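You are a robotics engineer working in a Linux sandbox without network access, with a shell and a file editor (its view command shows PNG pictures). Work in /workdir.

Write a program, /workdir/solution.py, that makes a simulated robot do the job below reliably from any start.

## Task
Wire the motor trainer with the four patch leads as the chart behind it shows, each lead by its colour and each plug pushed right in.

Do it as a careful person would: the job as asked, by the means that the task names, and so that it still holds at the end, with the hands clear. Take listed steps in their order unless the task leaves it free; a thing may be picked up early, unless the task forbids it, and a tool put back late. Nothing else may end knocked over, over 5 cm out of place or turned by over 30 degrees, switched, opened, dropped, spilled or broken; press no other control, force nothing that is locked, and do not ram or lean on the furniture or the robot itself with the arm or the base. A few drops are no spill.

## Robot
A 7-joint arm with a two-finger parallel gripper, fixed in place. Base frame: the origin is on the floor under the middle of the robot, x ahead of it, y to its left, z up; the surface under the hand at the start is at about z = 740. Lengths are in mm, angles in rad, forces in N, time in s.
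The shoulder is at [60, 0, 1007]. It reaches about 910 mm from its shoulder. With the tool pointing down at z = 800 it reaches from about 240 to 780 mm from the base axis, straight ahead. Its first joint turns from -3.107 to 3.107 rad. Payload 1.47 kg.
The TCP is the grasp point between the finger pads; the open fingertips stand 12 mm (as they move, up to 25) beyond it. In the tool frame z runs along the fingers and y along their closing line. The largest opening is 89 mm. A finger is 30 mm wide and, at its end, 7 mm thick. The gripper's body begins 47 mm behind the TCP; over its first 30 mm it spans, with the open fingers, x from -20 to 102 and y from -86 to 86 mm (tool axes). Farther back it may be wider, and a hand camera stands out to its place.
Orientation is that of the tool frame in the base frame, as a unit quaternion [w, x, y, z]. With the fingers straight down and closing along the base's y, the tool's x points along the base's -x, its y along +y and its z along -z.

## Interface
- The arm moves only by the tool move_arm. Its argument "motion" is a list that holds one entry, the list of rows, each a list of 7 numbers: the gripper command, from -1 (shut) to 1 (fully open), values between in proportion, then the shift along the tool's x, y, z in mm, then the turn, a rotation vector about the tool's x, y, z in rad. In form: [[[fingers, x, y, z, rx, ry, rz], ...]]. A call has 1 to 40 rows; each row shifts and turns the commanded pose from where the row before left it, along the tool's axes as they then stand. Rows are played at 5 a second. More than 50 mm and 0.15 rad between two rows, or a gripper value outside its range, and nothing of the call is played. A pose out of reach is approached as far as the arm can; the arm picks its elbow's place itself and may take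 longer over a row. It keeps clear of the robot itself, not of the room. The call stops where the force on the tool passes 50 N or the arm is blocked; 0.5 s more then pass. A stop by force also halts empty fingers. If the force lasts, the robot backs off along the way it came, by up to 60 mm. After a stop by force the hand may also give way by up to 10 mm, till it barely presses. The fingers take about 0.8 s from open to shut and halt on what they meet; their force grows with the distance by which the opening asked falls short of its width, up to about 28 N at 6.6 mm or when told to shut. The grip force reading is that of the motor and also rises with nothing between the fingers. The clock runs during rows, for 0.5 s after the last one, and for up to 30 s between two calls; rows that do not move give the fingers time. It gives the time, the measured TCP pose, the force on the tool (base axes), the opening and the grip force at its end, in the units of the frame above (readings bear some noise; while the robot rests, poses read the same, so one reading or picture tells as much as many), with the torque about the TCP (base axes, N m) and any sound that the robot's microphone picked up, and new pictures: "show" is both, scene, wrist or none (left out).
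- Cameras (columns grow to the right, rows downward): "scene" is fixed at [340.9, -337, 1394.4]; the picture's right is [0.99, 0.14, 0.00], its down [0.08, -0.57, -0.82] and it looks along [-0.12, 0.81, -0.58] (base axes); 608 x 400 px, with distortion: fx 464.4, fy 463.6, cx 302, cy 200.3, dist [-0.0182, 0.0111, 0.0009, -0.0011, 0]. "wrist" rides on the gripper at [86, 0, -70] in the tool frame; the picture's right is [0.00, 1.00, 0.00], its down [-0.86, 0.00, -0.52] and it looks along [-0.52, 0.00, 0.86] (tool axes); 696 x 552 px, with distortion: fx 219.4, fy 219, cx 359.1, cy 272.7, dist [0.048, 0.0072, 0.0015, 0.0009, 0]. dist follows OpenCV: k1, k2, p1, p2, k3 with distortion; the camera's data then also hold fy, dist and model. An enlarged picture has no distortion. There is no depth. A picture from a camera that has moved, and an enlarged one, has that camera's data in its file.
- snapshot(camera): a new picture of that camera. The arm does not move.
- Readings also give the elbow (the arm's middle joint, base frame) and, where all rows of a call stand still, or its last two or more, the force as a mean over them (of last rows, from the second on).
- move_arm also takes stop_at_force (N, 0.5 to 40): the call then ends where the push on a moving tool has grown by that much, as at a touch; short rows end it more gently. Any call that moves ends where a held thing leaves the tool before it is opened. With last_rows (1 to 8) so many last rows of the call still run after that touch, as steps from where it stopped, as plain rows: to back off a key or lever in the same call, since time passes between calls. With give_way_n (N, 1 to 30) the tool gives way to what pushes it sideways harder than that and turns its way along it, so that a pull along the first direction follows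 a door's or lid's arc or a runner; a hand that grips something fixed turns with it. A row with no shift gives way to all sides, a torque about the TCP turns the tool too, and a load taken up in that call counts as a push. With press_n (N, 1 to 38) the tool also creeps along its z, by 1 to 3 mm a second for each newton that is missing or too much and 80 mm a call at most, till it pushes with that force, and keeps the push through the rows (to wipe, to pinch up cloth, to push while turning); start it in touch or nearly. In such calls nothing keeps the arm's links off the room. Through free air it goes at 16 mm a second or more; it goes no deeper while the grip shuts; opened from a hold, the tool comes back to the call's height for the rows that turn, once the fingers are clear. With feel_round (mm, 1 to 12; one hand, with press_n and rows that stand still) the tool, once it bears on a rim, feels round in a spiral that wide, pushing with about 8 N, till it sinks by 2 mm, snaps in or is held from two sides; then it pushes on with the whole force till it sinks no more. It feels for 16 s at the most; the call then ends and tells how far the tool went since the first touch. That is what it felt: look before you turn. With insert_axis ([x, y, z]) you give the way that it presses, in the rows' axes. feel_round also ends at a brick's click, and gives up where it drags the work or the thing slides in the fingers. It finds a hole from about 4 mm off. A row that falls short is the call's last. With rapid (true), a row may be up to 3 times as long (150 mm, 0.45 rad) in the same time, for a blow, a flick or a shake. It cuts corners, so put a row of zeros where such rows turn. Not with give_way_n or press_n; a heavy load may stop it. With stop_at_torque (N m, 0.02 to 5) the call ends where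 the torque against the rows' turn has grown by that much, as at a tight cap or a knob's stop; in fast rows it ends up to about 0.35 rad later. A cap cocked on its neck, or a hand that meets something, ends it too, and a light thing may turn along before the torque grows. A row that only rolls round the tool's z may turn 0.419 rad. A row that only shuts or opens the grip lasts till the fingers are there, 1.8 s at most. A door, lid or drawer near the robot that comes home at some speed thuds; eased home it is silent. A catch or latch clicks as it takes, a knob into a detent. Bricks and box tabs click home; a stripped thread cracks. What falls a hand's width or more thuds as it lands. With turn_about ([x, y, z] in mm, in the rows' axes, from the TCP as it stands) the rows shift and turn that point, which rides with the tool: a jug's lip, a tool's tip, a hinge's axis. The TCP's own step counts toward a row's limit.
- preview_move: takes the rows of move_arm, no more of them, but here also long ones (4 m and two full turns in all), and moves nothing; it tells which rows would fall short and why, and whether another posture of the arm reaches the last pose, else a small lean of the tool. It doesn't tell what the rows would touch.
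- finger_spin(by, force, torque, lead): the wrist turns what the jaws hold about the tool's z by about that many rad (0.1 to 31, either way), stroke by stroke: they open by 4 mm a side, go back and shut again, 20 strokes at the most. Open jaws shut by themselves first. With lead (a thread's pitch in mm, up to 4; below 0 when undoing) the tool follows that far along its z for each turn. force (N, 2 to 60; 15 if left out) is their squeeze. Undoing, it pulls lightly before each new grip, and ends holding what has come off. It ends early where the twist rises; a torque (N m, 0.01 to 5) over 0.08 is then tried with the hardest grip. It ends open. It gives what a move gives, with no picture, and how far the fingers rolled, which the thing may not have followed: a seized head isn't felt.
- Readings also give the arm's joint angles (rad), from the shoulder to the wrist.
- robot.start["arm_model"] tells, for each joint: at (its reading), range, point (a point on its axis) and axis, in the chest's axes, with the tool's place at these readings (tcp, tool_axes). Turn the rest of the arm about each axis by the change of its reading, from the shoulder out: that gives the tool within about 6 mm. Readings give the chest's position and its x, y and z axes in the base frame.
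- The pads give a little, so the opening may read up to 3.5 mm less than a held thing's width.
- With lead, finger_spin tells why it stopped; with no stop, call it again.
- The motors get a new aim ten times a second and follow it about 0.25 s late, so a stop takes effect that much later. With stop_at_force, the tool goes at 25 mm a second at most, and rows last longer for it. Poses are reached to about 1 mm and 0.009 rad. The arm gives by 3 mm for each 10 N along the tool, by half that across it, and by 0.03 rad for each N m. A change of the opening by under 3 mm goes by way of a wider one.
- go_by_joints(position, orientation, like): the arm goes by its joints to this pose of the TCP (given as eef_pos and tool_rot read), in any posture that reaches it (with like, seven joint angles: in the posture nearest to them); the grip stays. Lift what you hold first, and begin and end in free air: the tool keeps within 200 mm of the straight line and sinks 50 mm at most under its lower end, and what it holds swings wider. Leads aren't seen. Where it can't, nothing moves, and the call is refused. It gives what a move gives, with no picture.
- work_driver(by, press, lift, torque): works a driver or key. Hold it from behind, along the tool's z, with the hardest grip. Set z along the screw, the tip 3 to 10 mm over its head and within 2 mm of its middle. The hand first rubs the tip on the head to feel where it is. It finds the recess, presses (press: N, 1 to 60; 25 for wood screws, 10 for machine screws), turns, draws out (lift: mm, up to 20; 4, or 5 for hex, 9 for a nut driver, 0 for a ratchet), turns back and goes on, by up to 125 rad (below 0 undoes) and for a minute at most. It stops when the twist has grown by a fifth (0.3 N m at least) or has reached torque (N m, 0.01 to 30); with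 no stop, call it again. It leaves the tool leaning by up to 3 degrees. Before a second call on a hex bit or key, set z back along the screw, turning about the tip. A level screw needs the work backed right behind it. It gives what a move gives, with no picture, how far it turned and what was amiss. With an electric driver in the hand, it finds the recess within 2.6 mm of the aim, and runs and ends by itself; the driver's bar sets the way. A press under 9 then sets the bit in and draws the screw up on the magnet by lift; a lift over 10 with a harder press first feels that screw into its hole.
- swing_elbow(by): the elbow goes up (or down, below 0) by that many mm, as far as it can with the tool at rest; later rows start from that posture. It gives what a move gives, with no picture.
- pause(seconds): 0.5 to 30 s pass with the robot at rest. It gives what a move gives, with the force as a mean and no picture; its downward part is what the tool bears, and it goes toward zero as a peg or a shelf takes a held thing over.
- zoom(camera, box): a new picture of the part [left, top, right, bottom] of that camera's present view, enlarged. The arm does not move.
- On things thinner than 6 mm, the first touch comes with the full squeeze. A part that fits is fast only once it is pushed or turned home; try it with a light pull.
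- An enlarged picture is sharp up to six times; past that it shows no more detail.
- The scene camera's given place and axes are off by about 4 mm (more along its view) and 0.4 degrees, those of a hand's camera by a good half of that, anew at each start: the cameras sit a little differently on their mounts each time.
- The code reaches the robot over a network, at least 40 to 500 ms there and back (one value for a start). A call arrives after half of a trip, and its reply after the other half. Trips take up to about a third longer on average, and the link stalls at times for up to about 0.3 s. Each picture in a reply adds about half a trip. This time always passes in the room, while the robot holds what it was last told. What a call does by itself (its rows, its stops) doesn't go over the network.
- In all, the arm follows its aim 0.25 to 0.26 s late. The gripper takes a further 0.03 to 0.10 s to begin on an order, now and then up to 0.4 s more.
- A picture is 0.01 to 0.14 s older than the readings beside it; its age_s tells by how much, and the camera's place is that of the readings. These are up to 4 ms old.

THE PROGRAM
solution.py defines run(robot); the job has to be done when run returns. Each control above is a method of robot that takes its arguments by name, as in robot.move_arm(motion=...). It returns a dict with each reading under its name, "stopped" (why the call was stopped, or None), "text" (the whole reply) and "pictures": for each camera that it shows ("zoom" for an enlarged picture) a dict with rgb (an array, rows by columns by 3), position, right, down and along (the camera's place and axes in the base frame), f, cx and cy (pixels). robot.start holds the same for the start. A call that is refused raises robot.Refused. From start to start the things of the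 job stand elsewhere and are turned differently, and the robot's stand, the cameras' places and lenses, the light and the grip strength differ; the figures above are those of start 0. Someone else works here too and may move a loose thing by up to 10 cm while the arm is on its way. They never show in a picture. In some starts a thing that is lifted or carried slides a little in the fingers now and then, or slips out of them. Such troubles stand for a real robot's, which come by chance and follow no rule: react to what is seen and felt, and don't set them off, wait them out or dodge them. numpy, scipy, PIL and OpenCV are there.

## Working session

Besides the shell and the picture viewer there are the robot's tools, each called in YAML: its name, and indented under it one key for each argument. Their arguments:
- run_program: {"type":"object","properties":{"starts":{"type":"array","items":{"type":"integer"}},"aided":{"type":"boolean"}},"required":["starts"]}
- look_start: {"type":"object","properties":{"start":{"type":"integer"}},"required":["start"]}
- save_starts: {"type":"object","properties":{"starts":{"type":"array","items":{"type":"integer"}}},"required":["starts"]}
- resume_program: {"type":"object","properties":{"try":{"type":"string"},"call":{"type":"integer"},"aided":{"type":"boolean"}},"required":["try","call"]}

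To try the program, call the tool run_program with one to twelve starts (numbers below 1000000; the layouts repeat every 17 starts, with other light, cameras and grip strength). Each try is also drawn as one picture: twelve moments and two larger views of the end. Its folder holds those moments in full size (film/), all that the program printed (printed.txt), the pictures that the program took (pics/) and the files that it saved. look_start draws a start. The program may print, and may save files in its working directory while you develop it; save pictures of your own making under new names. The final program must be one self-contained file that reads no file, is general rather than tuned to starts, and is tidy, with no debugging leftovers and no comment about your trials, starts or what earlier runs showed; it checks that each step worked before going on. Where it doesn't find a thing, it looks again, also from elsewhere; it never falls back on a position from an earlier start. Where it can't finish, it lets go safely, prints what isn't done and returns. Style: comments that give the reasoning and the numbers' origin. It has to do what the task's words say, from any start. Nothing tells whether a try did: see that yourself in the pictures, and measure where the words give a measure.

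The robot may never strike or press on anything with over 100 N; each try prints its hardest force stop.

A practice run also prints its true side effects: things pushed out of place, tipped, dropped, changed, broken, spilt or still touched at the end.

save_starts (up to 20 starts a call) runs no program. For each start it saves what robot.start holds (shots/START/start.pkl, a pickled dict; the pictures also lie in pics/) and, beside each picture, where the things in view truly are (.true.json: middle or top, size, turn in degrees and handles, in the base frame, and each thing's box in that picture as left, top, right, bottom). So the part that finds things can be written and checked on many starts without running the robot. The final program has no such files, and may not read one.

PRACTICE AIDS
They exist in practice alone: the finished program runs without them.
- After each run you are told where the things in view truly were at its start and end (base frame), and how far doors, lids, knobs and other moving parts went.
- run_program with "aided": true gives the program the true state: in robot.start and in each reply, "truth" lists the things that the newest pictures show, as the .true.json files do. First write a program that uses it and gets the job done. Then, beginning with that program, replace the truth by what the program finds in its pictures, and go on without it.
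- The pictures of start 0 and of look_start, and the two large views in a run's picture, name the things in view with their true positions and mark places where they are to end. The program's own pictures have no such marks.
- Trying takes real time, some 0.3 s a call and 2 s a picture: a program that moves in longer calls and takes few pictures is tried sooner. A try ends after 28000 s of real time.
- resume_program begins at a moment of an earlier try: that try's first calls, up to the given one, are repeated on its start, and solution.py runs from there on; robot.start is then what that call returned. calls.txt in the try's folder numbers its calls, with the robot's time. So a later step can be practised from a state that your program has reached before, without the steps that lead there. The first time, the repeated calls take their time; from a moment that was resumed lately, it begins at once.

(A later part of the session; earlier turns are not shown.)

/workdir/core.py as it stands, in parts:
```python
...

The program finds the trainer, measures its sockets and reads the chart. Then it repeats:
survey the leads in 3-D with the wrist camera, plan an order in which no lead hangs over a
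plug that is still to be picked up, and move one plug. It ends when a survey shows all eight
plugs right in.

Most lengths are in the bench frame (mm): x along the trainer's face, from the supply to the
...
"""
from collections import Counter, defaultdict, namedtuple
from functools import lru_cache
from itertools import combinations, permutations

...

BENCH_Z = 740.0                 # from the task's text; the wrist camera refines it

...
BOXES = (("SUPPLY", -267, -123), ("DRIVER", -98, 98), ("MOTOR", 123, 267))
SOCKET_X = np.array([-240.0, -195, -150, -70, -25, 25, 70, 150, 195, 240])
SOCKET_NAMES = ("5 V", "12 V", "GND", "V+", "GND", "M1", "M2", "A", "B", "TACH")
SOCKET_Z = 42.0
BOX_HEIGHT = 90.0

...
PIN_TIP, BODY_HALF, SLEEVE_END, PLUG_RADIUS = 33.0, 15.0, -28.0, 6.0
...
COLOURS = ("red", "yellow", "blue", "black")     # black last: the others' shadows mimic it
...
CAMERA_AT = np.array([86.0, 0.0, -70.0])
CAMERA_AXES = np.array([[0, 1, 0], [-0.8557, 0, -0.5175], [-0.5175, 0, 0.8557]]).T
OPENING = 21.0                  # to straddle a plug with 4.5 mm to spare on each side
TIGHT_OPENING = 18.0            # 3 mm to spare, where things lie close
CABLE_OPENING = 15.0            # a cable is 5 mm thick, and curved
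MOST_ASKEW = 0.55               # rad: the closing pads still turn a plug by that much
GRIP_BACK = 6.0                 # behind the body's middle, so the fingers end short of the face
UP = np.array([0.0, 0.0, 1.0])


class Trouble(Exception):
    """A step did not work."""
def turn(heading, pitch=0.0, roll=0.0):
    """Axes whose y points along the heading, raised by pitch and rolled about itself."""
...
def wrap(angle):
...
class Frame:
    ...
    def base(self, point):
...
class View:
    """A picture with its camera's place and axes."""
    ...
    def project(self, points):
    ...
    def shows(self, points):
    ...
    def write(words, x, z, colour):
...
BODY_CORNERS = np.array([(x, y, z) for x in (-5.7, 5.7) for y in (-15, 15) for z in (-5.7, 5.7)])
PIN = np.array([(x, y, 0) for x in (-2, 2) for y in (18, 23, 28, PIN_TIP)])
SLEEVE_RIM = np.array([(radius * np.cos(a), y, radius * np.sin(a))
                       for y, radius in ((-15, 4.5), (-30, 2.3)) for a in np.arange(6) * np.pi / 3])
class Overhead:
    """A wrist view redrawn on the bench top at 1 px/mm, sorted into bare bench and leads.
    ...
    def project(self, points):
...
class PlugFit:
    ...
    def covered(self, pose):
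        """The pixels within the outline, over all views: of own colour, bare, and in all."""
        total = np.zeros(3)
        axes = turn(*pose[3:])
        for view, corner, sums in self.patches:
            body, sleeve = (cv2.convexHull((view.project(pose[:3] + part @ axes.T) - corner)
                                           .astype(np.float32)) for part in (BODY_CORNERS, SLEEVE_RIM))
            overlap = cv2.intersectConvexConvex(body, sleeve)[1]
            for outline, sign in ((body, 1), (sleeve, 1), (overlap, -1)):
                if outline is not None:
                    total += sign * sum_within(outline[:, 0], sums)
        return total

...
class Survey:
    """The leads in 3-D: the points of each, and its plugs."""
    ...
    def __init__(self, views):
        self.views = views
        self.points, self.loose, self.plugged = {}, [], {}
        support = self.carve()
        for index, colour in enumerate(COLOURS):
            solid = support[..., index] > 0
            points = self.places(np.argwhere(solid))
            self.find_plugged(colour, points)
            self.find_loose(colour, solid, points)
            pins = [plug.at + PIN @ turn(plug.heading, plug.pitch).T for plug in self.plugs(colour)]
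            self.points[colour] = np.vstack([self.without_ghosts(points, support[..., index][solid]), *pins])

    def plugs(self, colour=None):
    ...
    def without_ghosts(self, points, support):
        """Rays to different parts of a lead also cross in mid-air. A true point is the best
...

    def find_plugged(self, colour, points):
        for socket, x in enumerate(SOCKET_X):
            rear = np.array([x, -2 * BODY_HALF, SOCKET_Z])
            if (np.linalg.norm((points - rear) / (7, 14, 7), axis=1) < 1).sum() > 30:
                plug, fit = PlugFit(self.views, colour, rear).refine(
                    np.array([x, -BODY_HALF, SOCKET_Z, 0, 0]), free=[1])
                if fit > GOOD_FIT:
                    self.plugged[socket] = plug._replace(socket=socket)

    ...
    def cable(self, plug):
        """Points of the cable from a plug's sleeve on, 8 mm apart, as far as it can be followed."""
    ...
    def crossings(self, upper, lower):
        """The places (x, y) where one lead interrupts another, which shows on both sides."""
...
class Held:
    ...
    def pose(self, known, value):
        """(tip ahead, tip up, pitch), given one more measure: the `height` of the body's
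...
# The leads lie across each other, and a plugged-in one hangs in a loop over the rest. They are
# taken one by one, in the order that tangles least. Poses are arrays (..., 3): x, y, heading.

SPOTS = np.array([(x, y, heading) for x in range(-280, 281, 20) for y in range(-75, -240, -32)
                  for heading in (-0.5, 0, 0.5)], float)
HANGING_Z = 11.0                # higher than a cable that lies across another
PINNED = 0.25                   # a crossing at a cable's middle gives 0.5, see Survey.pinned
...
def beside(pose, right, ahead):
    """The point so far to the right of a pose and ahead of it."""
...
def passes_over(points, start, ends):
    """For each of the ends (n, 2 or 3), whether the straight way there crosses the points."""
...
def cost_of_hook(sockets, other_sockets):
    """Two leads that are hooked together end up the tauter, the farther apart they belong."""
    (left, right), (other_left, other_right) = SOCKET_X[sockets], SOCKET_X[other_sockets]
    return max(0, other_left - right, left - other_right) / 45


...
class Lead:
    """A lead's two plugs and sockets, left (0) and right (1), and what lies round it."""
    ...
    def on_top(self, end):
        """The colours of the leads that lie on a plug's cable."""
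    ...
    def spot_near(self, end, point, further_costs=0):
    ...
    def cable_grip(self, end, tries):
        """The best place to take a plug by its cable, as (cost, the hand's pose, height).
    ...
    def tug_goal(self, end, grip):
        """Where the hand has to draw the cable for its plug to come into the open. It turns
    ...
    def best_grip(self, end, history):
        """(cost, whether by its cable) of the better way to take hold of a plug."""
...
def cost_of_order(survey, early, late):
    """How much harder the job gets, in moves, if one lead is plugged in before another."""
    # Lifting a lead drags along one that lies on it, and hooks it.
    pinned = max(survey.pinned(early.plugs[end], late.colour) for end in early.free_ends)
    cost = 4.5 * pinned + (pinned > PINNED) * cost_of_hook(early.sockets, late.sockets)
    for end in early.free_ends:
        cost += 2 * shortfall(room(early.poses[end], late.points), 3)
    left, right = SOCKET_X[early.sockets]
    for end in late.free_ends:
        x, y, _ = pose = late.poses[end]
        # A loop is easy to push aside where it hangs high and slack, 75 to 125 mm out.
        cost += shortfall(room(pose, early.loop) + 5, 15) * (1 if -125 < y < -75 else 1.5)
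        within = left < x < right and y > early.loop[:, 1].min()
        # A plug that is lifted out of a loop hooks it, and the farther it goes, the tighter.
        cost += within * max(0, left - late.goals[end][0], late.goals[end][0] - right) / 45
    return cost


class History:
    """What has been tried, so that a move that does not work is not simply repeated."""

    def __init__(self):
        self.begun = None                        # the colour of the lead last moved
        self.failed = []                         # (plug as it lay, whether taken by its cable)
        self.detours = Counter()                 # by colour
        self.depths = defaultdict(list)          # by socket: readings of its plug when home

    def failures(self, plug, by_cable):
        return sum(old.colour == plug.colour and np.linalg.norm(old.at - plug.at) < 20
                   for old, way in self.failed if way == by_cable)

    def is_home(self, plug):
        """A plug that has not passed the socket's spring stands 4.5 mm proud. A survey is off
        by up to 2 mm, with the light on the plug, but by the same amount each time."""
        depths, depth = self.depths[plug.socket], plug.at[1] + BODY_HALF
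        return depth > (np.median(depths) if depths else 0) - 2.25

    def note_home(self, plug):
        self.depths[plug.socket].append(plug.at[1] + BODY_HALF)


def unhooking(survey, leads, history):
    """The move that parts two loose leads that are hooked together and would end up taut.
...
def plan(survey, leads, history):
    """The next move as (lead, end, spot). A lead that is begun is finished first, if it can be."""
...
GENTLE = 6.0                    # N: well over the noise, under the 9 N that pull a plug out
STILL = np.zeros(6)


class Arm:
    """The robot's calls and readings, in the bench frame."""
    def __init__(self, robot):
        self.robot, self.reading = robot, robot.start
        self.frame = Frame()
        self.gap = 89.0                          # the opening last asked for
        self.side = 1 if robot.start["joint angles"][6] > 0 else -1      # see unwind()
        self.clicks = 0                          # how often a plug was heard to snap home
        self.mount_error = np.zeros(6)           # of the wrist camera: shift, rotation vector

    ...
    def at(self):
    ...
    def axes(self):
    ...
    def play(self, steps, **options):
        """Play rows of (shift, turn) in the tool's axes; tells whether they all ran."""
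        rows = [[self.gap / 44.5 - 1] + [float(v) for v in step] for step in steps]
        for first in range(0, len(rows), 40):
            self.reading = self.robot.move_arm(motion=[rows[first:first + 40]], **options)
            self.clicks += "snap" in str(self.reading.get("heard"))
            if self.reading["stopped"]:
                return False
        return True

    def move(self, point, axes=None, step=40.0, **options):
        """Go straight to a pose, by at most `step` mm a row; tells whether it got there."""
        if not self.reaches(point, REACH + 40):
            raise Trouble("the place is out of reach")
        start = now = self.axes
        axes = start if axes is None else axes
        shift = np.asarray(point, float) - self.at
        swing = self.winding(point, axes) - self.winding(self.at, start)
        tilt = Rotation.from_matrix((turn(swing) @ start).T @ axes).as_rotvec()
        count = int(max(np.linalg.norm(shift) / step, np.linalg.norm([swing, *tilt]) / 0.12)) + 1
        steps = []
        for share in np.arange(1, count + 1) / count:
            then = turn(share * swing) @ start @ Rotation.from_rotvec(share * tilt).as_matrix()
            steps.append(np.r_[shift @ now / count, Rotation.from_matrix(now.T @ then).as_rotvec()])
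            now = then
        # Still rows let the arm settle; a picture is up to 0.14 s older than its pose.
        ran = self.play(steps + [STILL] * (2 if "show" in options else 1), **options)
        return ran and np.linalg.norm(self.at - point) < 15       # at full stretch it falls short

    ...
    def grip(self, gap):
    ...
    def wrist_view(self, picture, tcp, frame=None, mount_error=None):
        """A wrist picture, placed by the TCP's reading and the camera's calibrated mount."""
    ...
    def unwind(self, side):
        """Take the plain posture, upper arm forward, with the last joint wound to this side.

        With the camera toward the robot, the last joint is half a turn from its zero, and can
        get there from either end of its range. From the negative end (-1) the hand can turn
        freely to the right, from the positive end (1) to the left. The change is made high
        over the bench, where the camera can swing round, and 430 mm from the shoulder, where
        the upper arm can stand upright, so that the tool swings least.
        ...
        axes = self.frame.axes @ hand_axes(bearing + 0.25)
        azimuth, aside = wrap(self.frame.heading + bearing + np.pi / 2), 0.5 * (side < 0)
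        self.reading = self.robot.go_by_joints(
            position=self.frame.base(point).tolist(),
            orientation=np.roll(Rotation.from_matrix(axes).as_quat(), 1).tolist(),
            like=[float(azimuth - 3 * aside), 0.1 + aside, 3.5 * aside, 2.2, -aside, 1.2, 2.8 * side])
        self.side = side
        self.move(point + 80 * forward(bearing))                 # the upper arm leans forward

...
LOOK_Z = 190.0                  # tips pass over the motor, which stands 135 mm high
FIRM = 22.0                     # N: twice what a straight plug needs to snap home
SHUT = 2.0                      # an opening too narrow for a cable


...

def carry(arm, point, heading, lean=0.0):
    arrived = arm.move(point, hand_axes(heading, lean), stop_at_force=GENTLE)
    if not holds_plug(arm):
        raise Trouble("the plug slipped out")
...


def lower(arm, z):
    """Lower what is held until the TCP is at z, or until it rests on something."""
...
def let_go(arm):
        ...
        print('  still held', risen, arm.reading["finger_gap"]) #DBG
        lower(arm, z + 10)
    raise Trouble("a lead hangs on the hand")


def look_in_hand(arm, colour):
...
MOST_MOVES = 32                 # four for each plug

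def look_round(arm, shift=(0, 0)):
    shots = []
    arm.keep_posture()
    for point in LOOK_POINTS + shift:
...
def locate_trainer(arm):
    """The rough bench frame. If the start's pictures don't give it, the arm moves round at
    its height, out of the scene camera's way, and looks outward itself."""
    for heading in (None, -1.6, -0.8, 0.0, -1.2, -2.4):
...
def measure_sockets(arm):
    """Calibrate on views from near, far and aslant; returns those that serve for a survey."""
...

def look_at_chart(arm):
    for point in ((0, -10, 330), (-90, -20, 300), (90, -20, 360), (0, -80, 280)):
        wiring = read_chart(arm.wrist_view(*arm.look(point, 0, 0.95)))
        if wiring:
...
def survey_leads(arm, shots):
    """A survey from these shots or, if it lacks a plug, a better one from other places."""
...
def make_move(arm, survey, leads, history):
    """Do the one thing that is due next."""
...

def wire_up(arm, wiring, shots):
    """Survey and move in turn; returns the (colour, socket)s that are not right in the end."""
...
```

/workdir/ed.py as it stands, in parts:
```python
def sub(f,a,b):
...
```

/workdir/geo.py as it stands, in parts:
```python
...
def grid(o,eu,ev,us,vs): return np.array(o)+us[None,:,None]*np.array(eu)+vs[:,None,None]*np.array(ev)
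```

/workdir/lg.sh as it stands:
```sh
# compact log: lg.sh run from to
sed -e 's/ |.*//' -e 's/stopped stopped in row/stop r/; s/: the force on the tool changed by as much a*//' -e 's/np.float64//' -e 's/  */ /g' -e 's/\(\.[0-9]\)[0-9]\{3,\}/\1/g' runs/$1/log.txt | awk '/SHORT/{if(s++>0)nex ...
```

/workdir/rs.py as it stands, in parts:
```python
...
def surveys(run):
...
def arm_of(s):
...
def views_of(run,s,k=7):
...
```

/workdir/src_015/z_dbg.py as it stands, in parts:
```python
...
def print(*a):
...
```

```bash
cd /workdir && cp -r src src_025 && cat ed.py && cat > build.sh <<'E'
cat src/a_base.py src/e_arm.py src/b_trainer.py src/c_leads.py src/d_plan.py src/f_job.py > core.py
grep -v '#DBG$' core.py | python -c "import sys;print(sys.stdin.read().rstrip())" > clean.py
cat core.py src/z_dbg.py > debug.py
if [ "$1" = dbg ]; then cp debug.py solution.py; else cp clean.py solution.py; fi
E
sh build.sh; awk 'length>100{print FILENAME": "FNR": "length": "$0}' src/[a-f]_*.py | grep -v '#DBG'; python -m pyflakes clean.py; python -m pycodestyle --max-line-length=100 clean.py | head; python - <<'E'
import ast,re,collections
s=open('/workdir/clean.py').read(); t=ast.parse(s)
names=collections.Counter(re.findall(r'[A-Za-z_]\w*',s))
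for n in ast.walk(t):
    if isinstance(n,(ast.FunctionDef,ast.ClassDef)) and names[n.name]<2: print('unused',n.name)
    if isinstance(n,ast.Name) and isinstance(n.ctx,ast.Store) and names[n.id]<2: print('unused var',n.id)
    if isinstance(n,ast.Attribute) and isinstance(n.ctx,ast.Store) and len(re.findall(r'\.'+n.attr+r'\b',s))<2: print('unused attr',n.attr)
    if isinstance(n,ast.FunctionDef):
        st={x.id for x in ast.walk(n) if isinstance(x,ast.Name) and isinstance(x.ctx,ast.Store)}|{a.arg for a in n.args.args}
        ld={x.id for x in ast.walk(n) if isinstance(x,ast.Name) and isinstance(x.ctx,ast.Load)}
        if st-ld-{'_'}: print(n.name,st-ld-{'_'})
E
cat dev.py | head -50; cat rs.py
```

```text
def sub(f,a,b):
    f={'a':'src/a_base.py','b':'src/b_trainer.py','c':'src/c_leads.py','d':'src/d_plan.py','e':'src/e_arm.py','f':'src/f_job.py','z':'src/z_dbg.py'}.get(f,f)
    s=open(f).read(); assert s.count(a)==1,(f,a,s.count(a)); open(f,'w').write(s.replace(a,b))
src/c_leads.py: 34: 105:         on_face = self.at + (grid - self.at) * (self.at[1] / np.minimum(self.at[1] - grid[..., 1:2], -1))
src/c_leads.py: 36: 107:             [(left + 4 < on_face[..., 0]) & (on_face[..., 0] < right - 4) for _, left, right in BOXES], 0))
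src/c_leads.py: 56: 105:         self.bare = np.float32(seen * (1 - coloured) * (1 - sheen) * np.clip((grey - 0.42) / 0.25, 0, 1))
src/c_leads.py: 58: 107:         dark = (grey < 0.42) & (cv2.dilate(black * (grey < 0.35), np.ones((13, 13))) > 0.9) & (vivid < 0.7)
src/c_leads.py: 96: 103:                                            .astype(np.float32)) for part in (BODY_CORNERS, SLEEVE_RIM))
src/c_leads.py: 144: 109:             self.points[colour] = np.vstack([self.without_ghosts(points, support[..., index][solid]), *pins])
src/c_leads.py: 175: 109:             votes[inside] += view.leads[rows, columns].sum(1) * np.where(support[inside] > best - 0.4, 1, -1)
src/c_leads.py: 180: 104:         parts = connected_components(tree.sparse_distance_matrix(tree, 12, output_type="coo_matrix"))[1]
src/c_leads.py: 257: 101:         under, over = (cKDTree(self.crossings(*pair)).query_ball_point(cable, 22, return_length=True)
src/c_leads.py: 284: 117:         slit = (view.at * (0, 1, 1) + depths[:, None] * rays)[:, None] + np.outer(np.arange(-45, 46) / 10, (1, 0, 0))
src/d_plan.py: 82: 102:     return np.minimum((np.maximum(needed - 200, 0) / 45) ** 2 + (np.maximum(passing, 0) / 15) ** 2, 5)
src/d_plan.py: 98: 103:     extent = np.maximum(20 * np.cos(headings), -102 * np.cos(headings)) + 80 * np.abs(np.sin(headings))
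src/d_plan.py: 179: 102:         hooks = sum(passes_over(self.survey.points[other], pose, SPOTS) for other in self.on_top(end))
src/d_plan.py: 238: 104:             barred |= np.linalg.norm(places - beside(self.poses[1 - end], 0, SLEEVE_END), axis=1) > rest
src/e_arm.py: 74: 101:         """A move that stops at a touch. It can end some millimetres off; a second one mends that."""
src/e_arm.py: 118: 102:             like=[float(azimuth - 3 * aside), 0.1 + aside, 3.5 * aside, 2.2, -aside, 1.2, 2.8 * side])
src/f_job.py: 292: 102:             again = Survey([Overhead(arm.wrist_view(*shot), area) for shot in look_round(arm, shift)])
unused run
from core import *
np.set_printoptions(suppress=True)
import pickle,time,types,os
def loadrun(run,verbose=False):
    o,h,out=pickle.load(open(f'runs/{run}/data.pkl','rb'))
    arm=Arm(types.SimpleNamespace(start=out[0])); arm.frame=Frame(o,h)
    shots=[(r['pictures']['wrist'],r['eef_pos']) for r in out]
    cf=f'tmp/{run}.cal'
    if os.path.exists(cf) and not verbose:
        o,h,arm.mount_error,ok=pickle.load(open(cf,'rb')); arm.frame=Frame(o,h)
    else:
        f0=arm.frame
        fs=[find_trainer(View.as_given(s[0],Frame()),arm.frame) for s in shots]
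        arm.frame=next((f for f in fs[::-1] if f),arm.frame)
        ok=calibrate(arm,shots)
        if verbose: print(run,ok,np.round(arm.frame.origin,1),round(np.degrees(arm.frame.heading),2),np.round(arm.mount_error[:3],1),np.round(arm.mount_error[3:],4),'scene',np.round(arm.frame.local(f0.origin)),[None if f is None else tuple(np.round(arm.frame.local(f.origin))[:2].astype(int).tolist()) for f in fs])
        pickle.dump((arm.frame.origin,arm.frame.heading,arm.mount_error,ok),open(cf,'wb'))
    T={}
    for r in out:
        for t in r['truth']: T[(t['name'],tuple(t['centre']))]=t
    return arm,shots,list(T.values()),ok
RUNS=[f'007_start{i}' for i in (1,3,4,7,9,11,14,16)]
PAL=np.array([(255,40,40),(230,200,0),(40,80,255),(0,0,0)],float)
def draw_over(o):
    return (o.bare[...,None]*np.array([230,230,230])+o.leads@PAL+(1-o.bare-o.leads.sum(-1))[...,None]*np.array([120,160,120]))[::-1].clip(0,255).astype(np.uint8)
def draw_survey(s,sc=1):
    im=np.full((330+90,800,3),235,np.uint8)
    for i,c in enumerate(COLOURS):
        for x,y,z in s.points[c].astype(int):
            im[90-y-1:90-y+1,x+400:x+402]=PAL[i]; im[86-z:88-z,x+400:x+402]=PAL[i]
    im[89]=128
    for x in SOCKET_X: cv2.circle(im,(int(x+400),92),3,(0,150,0),-1)
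    for p in s.loose+list(s.plugged.values()):
        A=turn(p.heading,p.pitch); q=p.at+np.array([(-6,-15,0),(-6,15,0),(0,15,0),(0,33,0),(0,15,0),(6,15,0),(6,-15,0)])@A.T
        cv2.polylines(im,[np.c_[q[:,0]+400,90-q[:,1]].round().astype(np.int32)],True,(0,200,0),1)
    return im
def true_plugs(frame,T):
    out=[]
    for t in T:
        if 'plug' in t['name']:
            h=wrap(np.radians(t['yaw'])-frame.heading); out.append((t['name'],frame.local(t['centre'])-2.5*forward(h),h,t.get('tilt')))
    return out
# draw the surveys of a run: rs.py run [first last]
import sys
from dev import *
def surveys(run):
    out=[]
    for r in pickle.load(open(f'runs/{run}/rec.pkl','rb')):
        if r[0]=='survey':
            s=types.SimpleNamespace(n=r[1],frame=Frame(r[2],r[3]),mount=r[4],points=r[5],loose=[Plug(*p) for p in r[6]],plugged={p[4]:Plug(*p) for p in r[7]},truth=r[8]); out.append(s)
    return out
import glob,geo
def recs(run,kind):
    R=[r for r in pickle.load(open(f'runs/{run}/rec.pkl','rb')) if r[0]==kind]
    F=sorted(glob.glob(f'runs/{run}/pics/*_{kind}.png'),key=lambda f:int(os.path.basename(f).split('_')[0]))
    return list(zip(R,[f[:-4] for f in F[len(F)-len(R):]]))
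def arm_of(s):
    arm=Arm(types.SimpleNamespace(start={'joint angles':[-1]*7})); arm.frame=s.frame; arm.mount_error=s.mount; return arm
def views_of(run,s,k=7):
    return [arm_of(s).wrist_view(geo.load(f),r[2]) for r,f in [q for q in recs(run,'wrist') if q[0][1]<=s.n][-k:]]
if __name__=='__main__':
    S=surveys(sys.argv[1]); idx=list(range(len(S))) if len(sys.argv)<3 else [int(a) for a in sys.argv[2:]]
    ims=[]
    for i in idx:
        im=np.ascontiguousarray(draw_survey(S[i])[10:380,70:730]); cv2.putText(im,f'{i} c{S[i].n}',(5,360),0,0.8,(0,120,0),2); im[:,-1]=0; im[-1]=0; ims.append(im)
    while len(ims)%3: ims.append(ims[0]*0)
    cv2.imwrite('tmp/m.png',cv2.resize(np.vstack([np.hstack(ims[i:i+3]) for i in range(0,len(ims),3)])[...,::-1],None,fx=.62,fy=.62,interpolation=cv2.INTER_AREA))
python3.13: No module named pyflakes
python3.13: No module named pycodestyle
```

```bash
cd /workdir && cp core.py tmp/core_before.py && cat > tmp/tidy.py <<'E'
import sys,re; sys.path.insert(0,'.')
from ed import sub
# ---- base
sub('a','''The program finds the trainer, measures its sockets and reads the chart. Then it repeats:
survey the leads in 3-D with the wrist camera, plan an order in which no lead hangs over a
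plug that is still to be picked up, and move one plug. It ends when a survey shows all eight
plugs right in.
''','''The program finds the trainer, reads the chart and measures the sockets. Then it surveys the
leads in 3-D with the wrist camera and makes one move, in turn, so that each survey checks the
move before it and all plugs that are in already. A move takes a plug into its socket, where it
is pressed until it clicks, or lays it nearer, or draws it into the open by its cable. The job
ends when a survey shows all eight plugs right in.
''')
sub('a','''from collections import Counter, defaultdict, namedtuple
''','''from collections import Counter, defaultdict, namedtuple
from contextlib import suppress
''')
sub('a','''CAMERA_AXES = np.array([[0, 1, 0], [-0.8557, 0, -0.5175], [-0.5175, 0, 0.8557]]).T
''','''CAMERA_AXES = np.array([[0, 1, 0], [-0.8557, 0, -0.5175], [-0.5175, 0, 0.8557]]).T

''')
sub('a','''MOST_ASKEW =''','''SHUT = 2.0                      # an opening too narrow for a cable
MOST_ASKEW =''')
sub('f','''SHUT = 2.0                      # an opening too narrow for a cable
''','')
sub('a','''GRIP_BACK = 6.0                 # behind the body's middle, so the fingers end short of the face
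UP = np.array([0.0, 0.0, 1.0])
''','''GRIP_BACK = 6.0                 # behind the body's middle, so the fingers end short of the face
''')
sub('a','''BENCH_Z = 740.0 ''','''UP = np.array([0.0, 0.0, 1.0])
BENCH_Z = 740.0 ''')
# ---- arm
sub('e','''"""A move that stops at a touch. It can end some millimetres off; a second one mends that."""''',
 '''"""A move that stops at a touch. It can end a little off; a second one mends that."""''')
sub('e','''        azimuth, aside = wrap(self.frame.heading + bearing + np.pi / 2), 0.5 * (side < 0)
        self.reading = self.robot.go_by_joints(
            position=self.frame.base(point).tolist(),
            orientation=np.roll(Rotation.from_matrix(axes).as_quat(), 1).tolist(),
            like=[float(azimuth - 3 * aside), 0.1 + aside, 3.5 * aside, 2.2, -aside, 1.2, 2.8 * side])
''','''        # Joint angles of that pose by the arm's model. Wound to the right, the last joint only
        # gets there with the elbow swung aside.
        azimuth, aside = float(wrap(self.frame.heading + bearing + np.pi / 2)), 0.5 * (side < 0)
        self.reading = self.robot.go_by_joints(
            position=self.frame.base(point).tolist(),
            orientation=np.roll(Rotation.from_matrix(axes).as_quat(), 1).tolist(),
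            like=[azimuth - 3 * aside, 0.1 + aside, 3.5 * aside, 2.2, -aside, 1.2, 2.8 * side])
''')
sub('e','''        count = int(max(np.linalg.norm(shift) / step, np.linalg.norm([swing, *tilt]) / 0.12)) + 1
''','''        count = 1 + int(max(np.linalg.norm(shift) / step,
                            np.linalg.norm([swing, *tilt]) / ROW_TURN))
''')
sub('e','''STILL = np.zeros(6)
''','''ROW_TURN = 0.12                 # rad: a row may turn by 0.15
WIDE_OPEN = 89.0
STILL = np.zeros(6)
''')
sub('e','''self.gap = 89.0                          #''','''self.gap = WIDE_OPEN                     #''')
sub('e','''[[self.gap / 44.5 - 1]''','''[[2 * self.gap / WIDE_OPEN - 1]''')
# ---- leads
sub('c','''        on_face = self.at + (grid - self.at) * (self.at[1] / np.minimum(self.at[1] - grid[..., 1:2], -1))
        seen &= (grid[..., 1] < -3) | ((np.abs(on_face[..., 2] - 17) < 12) & np.any(
            [(left + 4 < on_face[..., 0]) & (on_face[..., 0] < right - 4) for _, left, right in BOXES], 0))
''','''        to_face = self.at[1] / np.minimum(self.at[1] - grid[..., 1:2], -1)
        x, _, z = np.moveaxis(self.at + (grid - self.at) * to_face, -1, 0)
        on_box = np.any([(left + 4 < x) & (x < right - 4) for _, left, right in BOXES], 0)
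        seen &= (grid[..., 1] < -3) | (on_box & (5 < z) & (z < 29))
''')
sub('c','''        self.bare = np.float32(seen * (1 - coloured) * (1 - sheen) * np.clip((grey - 0.42) / 0.25, 0, 1))
        # Where leads cross, colour bleeds into black, so brightness tells which is in front.
        dark = (grey < 0.42) & (cv2.dilate(black * (grey < 0.35), np.ones((13, 13))) > 0.9) & (vivid < 0.7)
''','''        bright = np.clip((grey - 0.42) / 0.25, 0, 1)
        self.bare = np.float32(seen * (1 - coloured) * (1 - sheen) * bright)
        # Where leads cross, colour bleeds into black, so brightness tells which is in front.
        # Red and blue blend to purple, which tells nothing.
        near_black = cv2.dilate(black * (grey < 0.35), np.ones((13, 13))) > 0.9
        dark = (grey < 0.42) & near_black & (vivid < 0.7)
''')
sub('c','''        axes = turn(*pose[3:])
        for view, corner, sums in self.patches:
            body, sleeve = (cv2.convexHull((view.project(pose[:3] + part @ axes.T) - corner)
                                           .astype(np.float32)) for part in (BODY_CORNERS, SLEEVE_RIM))
''','''        axes = turn(*pose[3:])
        parts = [pose[:3] + part @ axes.T for part in (BODY_CORNERS, SLEEVE_RIM)]
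        for view, corner, sums in self.patches:
            body, sleeve = (cv2.convexHull(np.float32(view.project(part) - corner))
                            for part in parts)
''')
sub('c','''            pins = [plug.at + PIN @ turn(plug.heading, plug.pitch).T for plug in self.plugs(colour)]
            self.points[colour] = np.vstack([self.without_ghosts(points, support[..., index][solid]), *pins])
''','''            points = self.without_ghosts(points, support[..., index][solid])
            # The bare pins have no colour, but the fingers have to avoid them too.
            pins = [plug.at + PIN @ turn(plug.heading, plug.pitch).T for plug in self.plugs(colour)]
            self.points[colour] = np.vstack([points, *pins])
''')
sub('c','''            votes[inside] += view.leads[rows, columns].sum(1) * np.where(support[inside] > best - 0.4, 1, -1)
''','''            vote = np.where(support[inside] > best - 0.4, 1, -1)
            votes[inside] += vote * view.leads[rows, columns].sum(1)
''')
sub('c','''        parts = connected_components(tree.sparse_distance_matrix(tree, 12, output_type="coo_matrix"))[1]
''','''        links = tree.sparse_distance_matrix(tree, 12, output_type="coo_matrix")
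        parts = connected_components(links)[1]
''')
sub('c','''    def find_plugged(self, colour, points):
''','''    def find_plugged(self, colour, points):
        """Fit a plug's depth at each socket that has enough of this colour right before it."""
''')
sub('c','''        under, over = (cKDTree(self.crossings(*pair)).query_ball_point(cable, 22, return_length=True)
                       for pair in ((colour, plug.colour), (plug.colour, colour)))
''','''        under, over = (
            cKDTree(self.crossings(*pair)).query_ball_point(cable, 22, return_length=True)
            for pair in ((colour, plug.colour), (plug.colour, colour)))
''')
sub('c','''        slit = (view.at * (0, 1, 1) + depths[:, None] * rays)[:, None] + np.outer(np.arange(-45, 46) / 10, (1, 0, 0))
''','''        middle = view.at * (0, 1, 1) + depths[:, None] * rays
        slit = middle[:, None] + np.outer(np.arange(-45, 46) / 10, (1, 0, 0))
''')
# ---- plan
sub('d','''    return np.minimum((np.maximum(needed - 200, 0) / 45) ** 2 + (np.maximum(passing, 0) / 15) ** 2, 5)
''','''    drag, twist = np.maximum(needed - 200, 0) / 45, np.maximum(passing, 0) / 15
    return np.minimum(drag ** 2 + twist ** 2, 5)
''')
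sub('d','''    extent = np.maximum(20 * np.cos(headings), -102 * np.cos(headings)) + 80 * np.abs(np.sin(headings))
''','''    cos, sin = np.cos(headings), np.sin(headings)
    extent = np.maximum(20 * cos, -102 * cos) + 80 * np.abs(sin)
''')
sub('d','''        hooks = sum(passes_over(self.survey.points[other], pose, SPOTS) for other in self.on_top(end))
''','''        hooks = sum(passes_over(self.survey.points[other], pose, SPOTS)
                    for other in self.on_top(end))
''')
sub('d','''            barred |= np.linalg.norm(places - beside(self.poses[1 - end], 0, SLEEVE_END), axis=1) > rest
''','''            anchor = beside(self.poses[1 - end], 0, SLEEVE_END)
            barred |= np.linalg.norm(places - anchor, axis=1) > rest
''')
sub('d','''# taken one by one, in the order that tangles least. Poses are arrays (..., 3): x, y, heading.

SPOTS''','''# taken one by one, in the order that tangles least. Poses are arrays (..., 3): x, y, heading.
# Costs are rough counts of the extra moves that a choice may bring; 9 all but rules it out.

# Where a plug can be laid down: on the free bench, with room for the hand before the face.
SPOTS''')
sub('d','''    """Two leads that are hooked together end up the tauter, the farther apart they belong."""
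    (left, right), (other_left, other_right) = SOCKET_X[sockets], SOCKET_X[other_sockets]
    return max(0, other_left - right, left - other_right) / 45
''','''    """Two leads that are hooked together end up the tauter, the farther apart they belong."""
    (left, right), (other_left, other_right) = SOCKET_X[sockets], SOCKET_X[other_sockets]
    return max(0, other_left - right, left - other_right) / SOCKET_PITCH
''')
sub('d','''        cost += within * max(0, left - late.goals[end][0], late.goals[end][0] - right) / 45
''','''        goal = late.goals[end][0]
        cost += within * max(0, left - goal, goal - right) / SOCKET_PITCH
''')
sub('a','''SOCKET_Z = 42.0
''','''SOCKET_PITCH = 45.0
SOCKET_Z = 42.0
''')
sub('d','''    """What has been tried, so that a move that does not work is not simply repeated."""

    def __init__(self):
''','''    """What is still to do, and what was tried, so that a move that fails is not just repeated."""

    def __init__(self):
        self.missing = None                      # the (colour, socket)s not yet seen right in
''')
# ---- job
sub('f','''        lower(arm, z + 10)
    raise Trouble("a lead hangs on the hand")
''','''        lower(arm, z + 10)
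    arm.grip(opening)
    raise Trouble("a lead clings to the hand")
''')
sub('f','''If the start's pictures don't give it, the arm moves round at
    its height,''','''If the first pictures don't give it, the arm moves round at
    its height,''')
sub('f','''            again = Survey([Overhead(arm.wrist_view(*shot), area) for shot in look_round(arm, shift)])
''','''            shots = look_round(arm, shift)
            again = Survey([Overhead(arm.wrist_view(*shot), area) for shot in shots])
''')
sub('f','''def look_round(arm, shift=(0, 0)):
''','''def look_round(arm, shift=(0, 0)):
    """The shots for a survey."""
''')
sub('f','''def look_at_chart(arm):
''','''def look_at_chart(arm):
    """The wiring, read from above the trainer with the hand leant to face the chart."""
''')
sub('f','''def carry(arm, point, heading, lean=0.0):
''','''def carry(arm, point, heading, lean=0.0):
    """Move the held plug, too gently to pull another one out."""
''')
s=open('src/f_job.py').read()
s=s[:s.index('def wire_up')]+'''def wire_up(arm, wiring, history):
    """Survey and move in turn, until all plugs are seen right in or nothing more can be done."""
    shots = measure_sockets(arm)
    for move in range(MOST_MOVES + 1):
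        survey = survey_leads(arm, shots)
        history.missing = [(colour, socket) for colour in COLOURS for socket in wiring[colour]]
        for plug in survey.plugged.values():
            if (plug.colour, plug.socket) in history.missing and history.is_home(plug):
                history.missing.remove((plug.colour, plug.socket))
                history.note_home(plug)
        leads = [Lead(arm, survey, colour, wiring) for colour in dict(history.missing)
                 if survey.plugs(colour)]
        if not leads or move == MOST_MOVES:
            return
        make_move(arm, survey, leads, history)
        shots = look_round(arm)


def report(missing):
    if missing is None:
        print("Not done: no lead is plugged in.")
    elif not missing:
        print("All four leads are plugged in as the chart shows.")
    for colour, socket in missing or ():
        box = next(name for name, left, right in BOXES if left < SOCKET_X[socket] < right)
        print(f"Not done: no {colour} plug is seen right in {box} {SOCKET_NAMES[socket]}.")


def run(robot):
    arm, history = Arm(robot), History()
    try:
        arm.frame = locate_trainer(arm)
        arm.gap = SHUT
        arm.unwind(-1)
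        wire_up(arm, look_at_chart(arm), history)
    except (Trouble, robot.Refused) as trouble:
        print(f"Stopped: {trouble}.")
    # Every move ends by letting go, so the hand only has to rise well clear of the work.
    with suppress(Trouble, robot.Refused):
        arm.move((*arm.at[:2], max(arm.at[2], CLEAR_Z)), stop_at_force=GENTLE)
    report(history.missing)
'''
open('src/f_job.py','w').write(s)
sub('f','''FIRM = 22.0 ''','''CLEAR_Z = 320.0                 # where the hand ends
FIRM = 22.0 ''')
for f in 'a_base b_trainer c_leads d_plan e_arm f_job'.split():
    s=open(f'src/{f}.py').read().rstrip(); open(f'src/{f}.py','w').write(s+'\n\n\n')
E
python tmp/tidy.py && sh build.sh && awk 'length>100{print FNR": "length": "$0}' clean.py; wc clean.py; grep -n 'print(\|dbg\|open(' clean.py; python -c "import clean"; cat sv.py tmp/pl.py
```

```text
 1493  9746 75587 clean.py
1448:        print(f"{lead.colour} lead: {trouble}")
1473:        print("Not done: no lead is plugged in.")
1475:        print("All four leads are plugged in as the chart shows.")
1478:        print(f"Not done: no {colour} plug is seen right in {box} {SOCKET_NAMES[socket]}.")
1489:        print(f"Stopped: {trouble}.")
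import sys
from rs import *
ims=[]; C=int(os.environ.get('C',3)); Z=float(os.environ.get('Z',.6)); T=int(os.environ.get('T',20))
for a in sys.argv[1:]:
    run,idx=a.split(':'); S=surveys(run)
    for i in map(int,idx.split(',')):
        im=np.ascontiguousarray(draw_survey(S[i])[T:370,70:730]); cv2.putText(im,f'{run[9:]}:{i}',(5,360-T),0,0.8,(0,120,0),2); im[:,-1]=0; im[-1]=0; ims.append(im)
while len(ims)%C: ims.append(ims[0]*0)
cv2.imwrite('tmp/m.png',cv2.resize(np.vstack([np.hstack(ims[i:i+C]) for i in range(0,len(ims),C)])[...,::-1],None,fx=Z,fy=Z,interpolation=cv2.INTER_AREA))
import sys; sys.path.insert(0,'.')
from rs import *
import time
W=dict(red=[1,3],black=[2,4],yellow=[5,8],blue=[6,7])
for a in sys.argv[1:]:
    run,i=a.split(':'); S=surveys(run)[int(i)]; s=Survey([Overhead(v) for v in views_of(run,S)]); arm=arm_of(S); t=time.time()
    L=[l for l in (Lead(arm,s,c,W) for c in COLOURS) if l.free_ends]
    l,e,sp=plan(s,L,History()); print(run,i,l.colour,e,sp,round(time.time()-t,1),'s',' '.join(f'{a.colour[:3]}<{b.colour[:3]}:{cost_of_order(s,a,b):.1f}' for a,b in permutations(L,2) if cost_of_order(s,a,b)>0))
    for l in L:
        for e in l.free_ends:
            c=l.body_grip_cost(e)
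            if c>.5: print('   ',l.colour,np.round(l.poses[e],1),round(c,1),*[np.round(v,1) for v in (*l.cable_grip(e,0),l.tug_goal(e,l.cable_grip(e,0)[1]))])
```

```bash
cd /workdir && cat > tmp/reg.py <<'E'
import sys; sys.path.insert(0,'.'); sys.path.insert(0,'tmp')
from rs import *
import core_before as O, clean as N, traceback, warnings
warnings.simplefilter('error')
W=dict(red=[1,3],black=[2,4],yellow=[5,8],blue=[6,7])
def go(M,V,arm):
    s=M.Survey([M.Overhead(v) for v in V])
    L=[l for l in (M.Lead(arm,s,c,W) for c in M.COLOURS if s.plugs(c)) if l.free_ends]
    if not L: return len(s.plugs()),None
    H=M.History(); l,e,sp=M.unhooking(s,L,H) or M.plan(s,L,H)
    for k in L:
        for q in k.free_ends: k.tug_goal(q,k.cable_grip(q,0)[1]); k.spot_near(q,k.goals[q])
    return len(s.plugs()),l.colour,e,None if sp is None else tuple(sp),l.best_grip(e,H)[1],sum(map(len,s.points.values()))
rng=np.random.default_rng(0)
for run,i in [('025_start85',2),('025_start85',9),('022_start65',3),('019_start75',0),('019_start77',5)]:
    S=surveys(run)[i]; V=views_of(run,S); arm=arm_of(S)
    a,b=go(O,V,arm),go(N,V,arm); print(run,i,a==b,b)
    for mode in ('blank','black','nored','half','noise'):
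        V2=[]
        for v in V:
            rgb=v.rgb.copy()
            if mode=='blank': rgb[:]=128
            if mode=='black': rgb[:]=0
            if mode=='nored': m=cv2.dilate(np.uint8(rgb[...,0]>1.6*rgb[...,1].astype(float)),np.ones((5,5)))>0; rgb[m]=np.median(rgb[250:300].reshape(-1,3),0)
            if mode=='half':
                x0=rng.uniform(-150,150) if v is V[0] else x0
                cv2.fillPoly(rgb,[v.project(np.array([(x0,-5,0),(x0+130,-5,0),(x0+130,-170,0),(x0,-170,0)])).astype(int)],np.median(rgb[250:300].reshape(-1,3),0).tolist())
            if mode=='noise': rgb=np.clip(rgb*0.6+rng.normal(0,6,rgb.shape),0,255).astype(np.uint8)
            V2.append(View(dict(v.picture,rgb=rgb),v.at,v.axes))
        try: print('   ',mode,go(N,V2,arm))
        except Exception: print('   ',mode,'EXC',traceback.format_exc()[-420:])
E
python tmp/reg.py 2>&1 | sed 's/np.float64//g' | head -90
```

```text
Exception ignored in: <_io.FileIO name='runs/025_start85/rec.pkl' mode='rb' closefd=True>
Traceback (most recent call last):
  File "/workdir/rs.py", line 6, in surveys
    for r in pickle.load(open(f'runs/{run}/rec.pkl','rb')):
ResourceWarning: unclosed file <_io.BufferedReader name='runs/025_start85/rec.pkl'>
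Exception ignored in: <_io.FileIO name='runs/025_start85/rec.pkl' mode='rb' closefd=True>
Traceback (most recent call last):
  File "/workdir/rs.py", line 12, in recs
    R=[r for r in pickle.load(open(f'runs/{run}/rec.pkl','rb')) if r[0]==kind]
ResourceWarning: unclosed file <_io.BufferedReader name='runs/025_start85/rec.pkl'>
Exception ignored in: <_io.FileIO name='runs/025_start85/pics/073_wrist.json' mode='rb' closefd=True>
Traceback (most recent call last):
  File "/workdir/geo.py", line 3, in load
    d=json.load(open(f+'.json')); d={k:(np.array(v,float) if isinstance(v,list) else v) for k,v in d.items()}
ResourceWarning: unclosed file <_io.TextIOWrapper name='runs/025_start85/pics/073_wrist.json' mode='r' encoding='UTF-8'>
Exception ignored in: <_io.FileIO name='runs/025_start85/pics/075_wrist.json' mode='rb' closefd=True>
Traceback (most recent call last):
  File "/workdir/geo.py", line 3, in load
    d=json.load(open(f+'.json')); d={k:(np.array(v,float) if isinstance(v,list) else v) for k,v in d.items()}
ResourceWarning: unclosed file <_io.TextIOWrapper name='runs/025_start85/pics/075_wrist.json' mode='r' encoding='UTF-8'>
Exception ignored in: <_io.FileIO name='runs/025_start85/pics/076_wrist.json' mode='rb' closefd=True>
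Traceback (most recent call last):
  File "/workdir/geo.py", line 3, in load
    d=json.load(open(f+'.json')); d={k:(np.array(v,float) if isinstance(v,list) else v) for k,v in d.items()}
ResourceWarning: unclosed file <_io.TextIOWrapper name='runs/025_start85/pics/076_wrist.json' mode='r' encoding='UTF-8'>
Exception ignored in: <_io.FileIO name='runs/025_start85/pics/077_wrist.json' mode='rb' closefd=True>
Traceback (most recent call last):
  File "/workdir/geo.py", line 3, in load
    d=json.load(open(f+'.json')); d={k:(np.array(v,float) if isinstance(v,list) else v) for k,v in d.items()}
ResourceWarning: unclosed file <_io.TextIOWrapper name='runs/025_start85/pics/077_wrist.json' mode='r' encoding='UTF-8'>
Exception ignored in: <_io.FileIO name='runs/025_start85/pics/078_wrist.json' mode='rb' closefd=True>
Traceback (most recent call last):
  File "/workdir/geo.py", line 3, in load
    d=json.load(open(f+'.json')); d={k:(np.array(v,float) if isinstance(v,list) else v) for k,v in d.items()}
ResourceWarning: unclosed file <_io.TextIOWrapper name='runs/025_start85/pics/078_wrist.json' mode='r' encoding='UTF-8'>
Exception ignored in: <_io.FileIO name='runs/025_start85/pics/080_wrist.json' mode='rb' closefd=True>
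Traceback (most recent call last):
  File "/workdir/geo.py", line 3, in load
    d=json.load(open(f+'.json')); d={k:(np.array(v,float) if isinstance(v,list) else v) for k,v in d.items()}
ResourceWarning: unclosed file <_io.TextIOWrapper name='runs/025_start85/pics/080_wrist.json' mode='r' encoding='UTF-8'>
Exception ignored in: <_io.FileIO name='runs/025_start85/pics/081_wrist.json' mode='rb' closefd=True>
Traceback (most recent call last):
  File "/workdir/geo.py", line 3, in load
    d=json.load(open(f+'.json')); d={k:(np.array(v,float) if isinstance(v,list) else v) for k,v in d.items()}
ResourceWarning: unclosed file <_io.TextIOWrapper name='runs/025_start85/pics/081_wrist.json' mode='r' encoding='UTF-8'>
Exception ignored in: <_io.FileIO name='runs/025_start85/rec.pkl' mode='rb' closefd=True>
Traceback (most recent call last):
  File "/workdir/rs.py", line 6, in surveys
    for r in pickle.load(open(f'runs/{run}/rec.pkl','rb')):
ResourceWarning: unclosed file <_io.BufferedReader name='runs/025_start85/rec.pkl'>
Exception ignored in: <_io.FileIO name='runs/025_start85/rec.pkl' mode='rb' closefd=True>
Traceback (most recent call last):
  File "/workdir/rs.py", line 12, in recs
    R=[r for r in pickle.load(open(f'runs/{run}/rec.pkl','rb')) if r[0]==kind]
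ResourceWarning: unclosed file <_io.BufferedReader name='runs/025_start85/rec.pkl'>
Exception ignored in: <_io.FileIO name='runs/025_start85/pics/254_wrist.json' mode='rb' closefd=True>
Traceback (most recent call last):
  File "/workdir/geo.py", line 3, in load
    d=json.load(open(f+'.json')); d={k:(np.array(v,float) if isinstance(v,list) else v) for k,v in d.items()}
ResourceWarning: unclosed file <_io.TextIOWrapper name='runs/025_start85/pics/254_wrist.json' mode='r' encoding='UTF-8'>
Exception ignored in: <_io.FileIO name='runs/025_start85/pics/256_wrist.json' mode='rb' closefd=True>
Traceback (most recent call last):
  File "/workdir/geo.py", line 3, in load
    d=json.load(open(f+'.json')); d={k:(np.array(v,float) if isinstance(v,list) else v) for k,v in d.items()}
ResourceWarning: unclosed file <_io.TextIOWrapper name='runs/025_start85/pics/256_wrist.json' mode='r' encoding='UTF-8'>
Exception ignored in: <_io.FileIO name='runs/025_start85/pics/257_wrist.json' mode='rb' closefd=True>
Traceback (most recent call last):
  File "/workdir/geo.py", line 3, in load
    d=json.load(open(f+'.json')); d={k:(np.array(v,float) if isinstance(v,list) else v) for k,v in d.items()}
ResourceWarning: unclosed file <_io.TextIOWrapper name='runs/025_start85/pics/257_wrist.json' mode='r' encoding='UTF-8'>
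Exception ignored in: <_io.FileIO name='runs/025_start85/pics/258_wrist.json' mode='rb' closefd=True>
Traceback (most recent call last):
  File "/workdir/geo.py", line 3, in load
    d=json.load(open(f+'.json')); d={k:(np.array(v,float) if isinstance(v,list) else v) for k,v in d.items()}
ResourceWarning: unclosed file <_io.TextIOWrapper name='runs/025_start85/pics/258_wrist.json' mode='r' encoding='UTF-8'>
Exception ignored in: <_io.FileIO name='runs/025_start85/pics/259_wrist.json' mode='rb' closefd=True>
Traceback (most recent call last):
  File "/workdir/geo.py", line 3, in load
    d=json.load(open(f+'.json')); d={k:(np.array(v,float) if isinstance(v,list) else v) for k,v in d.items()}
ResourceWarning: unclosed file <_io.TextIOWrapper name='runs/025_start85/pics/259_wrist.json' mode='r' encoding='UTF-8'>
Exception ignored in: <_io.FileIO name='runs/025_start85/pics/260_wrist.json' mode='rb' closefd=True>
Traceback (most recent call last):
  File "/workdir/geo.py", line 3, in load
    d=json.load(open(f+'.json')); d={k:(np.array(v,float) if isinstance(v,list) else v) for k,v in d.items()}
ResourceWarning: unclosed file <_io.TextIOWrapper name='runs/025_start85/pics/260_wrist.json' mode='r' encoding='UTF-8'>
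Exception ignored in: <_io.FileIO name='runs/025_start85/pics/261_wrist.json' mode='rb' closefd=True>
Traceback (most recent call last):
  File "/workdir/geo.py", line 3, in load
    d=json.load(open(f+'.json')); d={k:(np.array(v,float) if isinstance(v,list) else v) for k,v in d.items()}
ResourceWarning: unclosed file <_io.TextIOWrapper name='runs/025_start85/pics/261_wrist.json' mode='r' encoding='UTF-8'>
```

```bash
cd /workdir && sed -i "s/simplefilter('error')/simplefilter('error',RuntimeWarning)/" tmp/reg.py && python tmp/reg.py 2>&1 | sed 's/np.float64//g' | head -70
```

```text
025_start85 2 True (8, 'blue', 0, ((0.0), (-75.0), (0.0)), True, 7161)
    blank (0, None)
    black EXC ule>
    try: print('   ',mode,go(N,V2,arm))
                          ~~^^^^^^^^^^
  File "/workdir/tmp/reg.py", line 7, in go
    s=M.Survey([M.Overhead(v) for v in V])
                ~~~~~~~~~~^^^
  File "/workdir/clean.py", line 511, in __init__
    light = rgb / np.median(rgb[seen], axis=0) if seen.any() else rgb
            ~~~~^~~~~~~~~~~~~~~~~~~~~~~~~~~~~~
RuntimeWarning: invalid value encountered in divide

    nored (6, 'yellow', 1, None, False, 5251)
    half (7, 'blue', 0, ((0.0), (-75.0), (0.0)), True, 6128)
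    noise (6, 'blue', 0, ((0.0), (-75.0), (0.0)), True, 5440)
025_start85 9 True (8, 'blue', 0, None, True, 6165)
    blank (0, None)
    black EXC ule>
    try: print('   ',mode,go(N,V2,arm))
                          ~~^^^^^^^^^^
  File "/workdir/tmp/reg.py", line 7, in go
    s=M.Survey([M.Overhead(v) for v in V])
                ~~~~~~~~~~^^^
  File "/workdir/clean.py", line 511, in __init__
    light = rgb / np.median(rgb[seen], axis=0) if seen.any() else rgb
            ~~~~^~~~~~~~~~~~~~~~~~~~~~~~~~~~~~
RuntimeWarning: invalid value encountered in divide

    nored (6, 'blue', 0, None, False, 4197)
    half (7, 'blue', 1, None, True, 4433)
    noise (6, 'blue', 0, None, True, 5034)
022_start65 3 True (8, 'red', 0, None, False, 5922)
    blank (0, None)
    black EXC ule>
    try: print('   ',mode,go(N,V2,arm))
                          ~~^^^^^^^^^^
  File "/workdir/tmp/reg.py", line 7, in go
    s=M.Survey([M.Overhead(v) for v in V])
                ~~~~~~~~~~^^^
  File "/workdir/clean.py", line 511, in __init__
    light = rgb / np.median(rgb[seen], axis=0) if seen.any() else rgb
            ~~~~^~~~~~~~~~~~~~~~~~~~~~~~~~~~~~
RuntimeWarning: invalid value encountered in divide

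    nored (6, 'blue', 0, None, False, 4303)
    half (6, 'red', 0, None, False, 4475)
    noise (6, 'red', 0, None, False, 4785)
019_start75 0 True (8, 'blue', 0, ((-80.0), (-75.0), (0.5)), False, 5926)
    blank (0, None)
    black EXC ule>
    try: print('   ',mode,go(N,V2,arm))
                          ~~^^^^^^^^^^
  File "/workdir/tmp/reg.py", line 7, in go
    s=M.Survey([M.Overhead(v) for v in V])
                ~~~~~~~~~~^^^
  File "/workdir/clean.py", line 511, in __init__
    light = rgb / np.median(rgb[seen], axis=0) if seen.any() else rgb
            ~~~~^~~~~~~~~~~~~~~~~~~~~~~~~~~~~~
RuntimeWarning: invalid value encountered in divide

    nored (6, 'yellow', 0, None, False, 4376)
    half (5, 'blue', 0, ((-80.0), (-75.0), (0.5)), False, 3892)
    noise (6, 'blue', 0, ((-80.0), (-75.0), (0.5)), False, 5181)
019_start77 5 True (8, 'red', 1, None, True, 5158)
    blank (0, None)
    black EXC ule>
    try: print('   ',mode,go(N,V2,arm))
                          ~~^^^^^^^^^^
  File "/workdir/tmp/reg.py", line 7, in go
```

```bash
cd /workdir && cat > tmp/noise.py <<'E'
import sys; sys.path.insert(0,'.')
from rs import *
out=[]; seen=set()
for d in sorted(glob.glob('runs/*/rec.pkl'),reverse=True):
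    run=d.split('/')[1]; n=run.split('start')[1]
    if n in seen: continue
    try:
        S=surveys(run)[0]; V=views_of(run,S); v=V[2]
    except Exception as e: continue
    seen.add(n)
    m=np.zeros(v.rgb.shape[:2],np.uint8); cv2.fillPoly(m,[v.project(np.array([(-250,-20,0),(100,-20,0),(100,-110,0),(-250,-110,0)])).astype(int)],1)
    im=v.rgb.astype(np.float32); hp=im-cv2.medianBlur(v.rgb,7); m=m>0
    r=hp[m]; r=r[np.abs(r).max(1)<15]
    out.append((round(float(r.std()/np.median(im[m])),3),run,np.median(im[m],0).astype(int).tolist(),round(float(r.std()),1),round(float((r[:,0]-r[:,2]).std()),1)))
out.sort(); print(len(out))
for o in out[:2]+out[len(out)//2:len(out)//2+1]+out[-6:]: print(o)
print(sorted(o[2][1] for o in out))
E
python tmp/noise.py
```

```text
57
(0.009, '021_start61', [118, 125, 130], 1.1, 1.1)
(0.01, '015_start44', [117, 115, 110], 1.1, 1.1)
(0.017, '017_start67', [127, 115, 104], 1.9, 2.3)
(0.022, '015_start46', [104, 97, 91], 2.1, 2.5)
(0.022, '019_start51', [111, 104, 95], 2.3, 2.3)
(0.022, '019_start77', [107, 100, 96], 2.2, 2.4)
(0.023, '010_start26', [102, 101, 98], 2.3, 2.5)
(0.023, '025_start85', [92, 94, 93], 2.1, 2.0)
(0.026, '017_start60', [87, 89, 89], 2.3, 2.3)
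[89, 93, 94, 96, 97, 98, 99, 100, 101, 101, 103, 104, 104, 105, 105, 105, 106, 106, 107, 107, 108, 109, 109, 110, 111, 111, 113, 114, 115, 115, 117, 117, 118, 120, 120, 120, 120, 120, 120, 121, 121, 125, 125, 126, 126, 127, 128, 129, 129, 131, 131, 132, 138, 140, 145, 146, 158]
```

```bash
cd /workdir && python - <<'E'
from ed import sub
sub('c','light = rgb / np.median(rgb[seen], axis=0) if seen.any() else rgb','light = rgb / np.median(rgb[seen], axis=0).clip(1) if seen.any() else rgb')
E
sh build.sh; cat > tmp/n2.py <<'E'
import sys; sys.path.insert(0,'.')
from rs import *
rng=np.random.default_rng(0)
for run,i in [('017_start60',0),('025_start85',9),('019_start51',3),('019_start75',0)]:
    S=surveys(run)[i]; V=views_of(run,S); o=[]
    for g,sg in ((1,0),(.85,2),(.8,3),(1.4,0)):
        s=Survey([Overhead(View(dict(v.picture,rgb=np.clip(v.rgb*g+rng.normal(0,sg,v.rgb.shape),0,255).astype(np.uint8)),v.at,v.axes)) for v in V])
        o.append((len(s.plugs()),len(s.points['black']),[round(float(f),2) for p,f in s.dbg if p.colour=='black']))
    print(run,o)
E
python tmp/n2.py; cmp clean.py solution.py && echo clean
```

```text
017_start60 [(8, 1609, [0.86, 0.84, 0.81]), (8, 1341, [0.78, 0.73]), (8, 1025, [0.59, 0.52]), (8, 1612, [0.86, 0.84, 0.81])]
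025_start85 [(8, 1063, []), (8, 1058, []), (8, 897, []), (8, 1049, [])]
019_start51 [(8, 862, []), (8, 869, []), (8, 805, []), (8, 866, [])]
019_start75 [(8, 1275, [0.73, 0.76]), (8, 1261, [0.73, 0.75]), (8, 1219, [0.7, 0.73]), (8, 1287, [0.76, 0.74])]
clean
```

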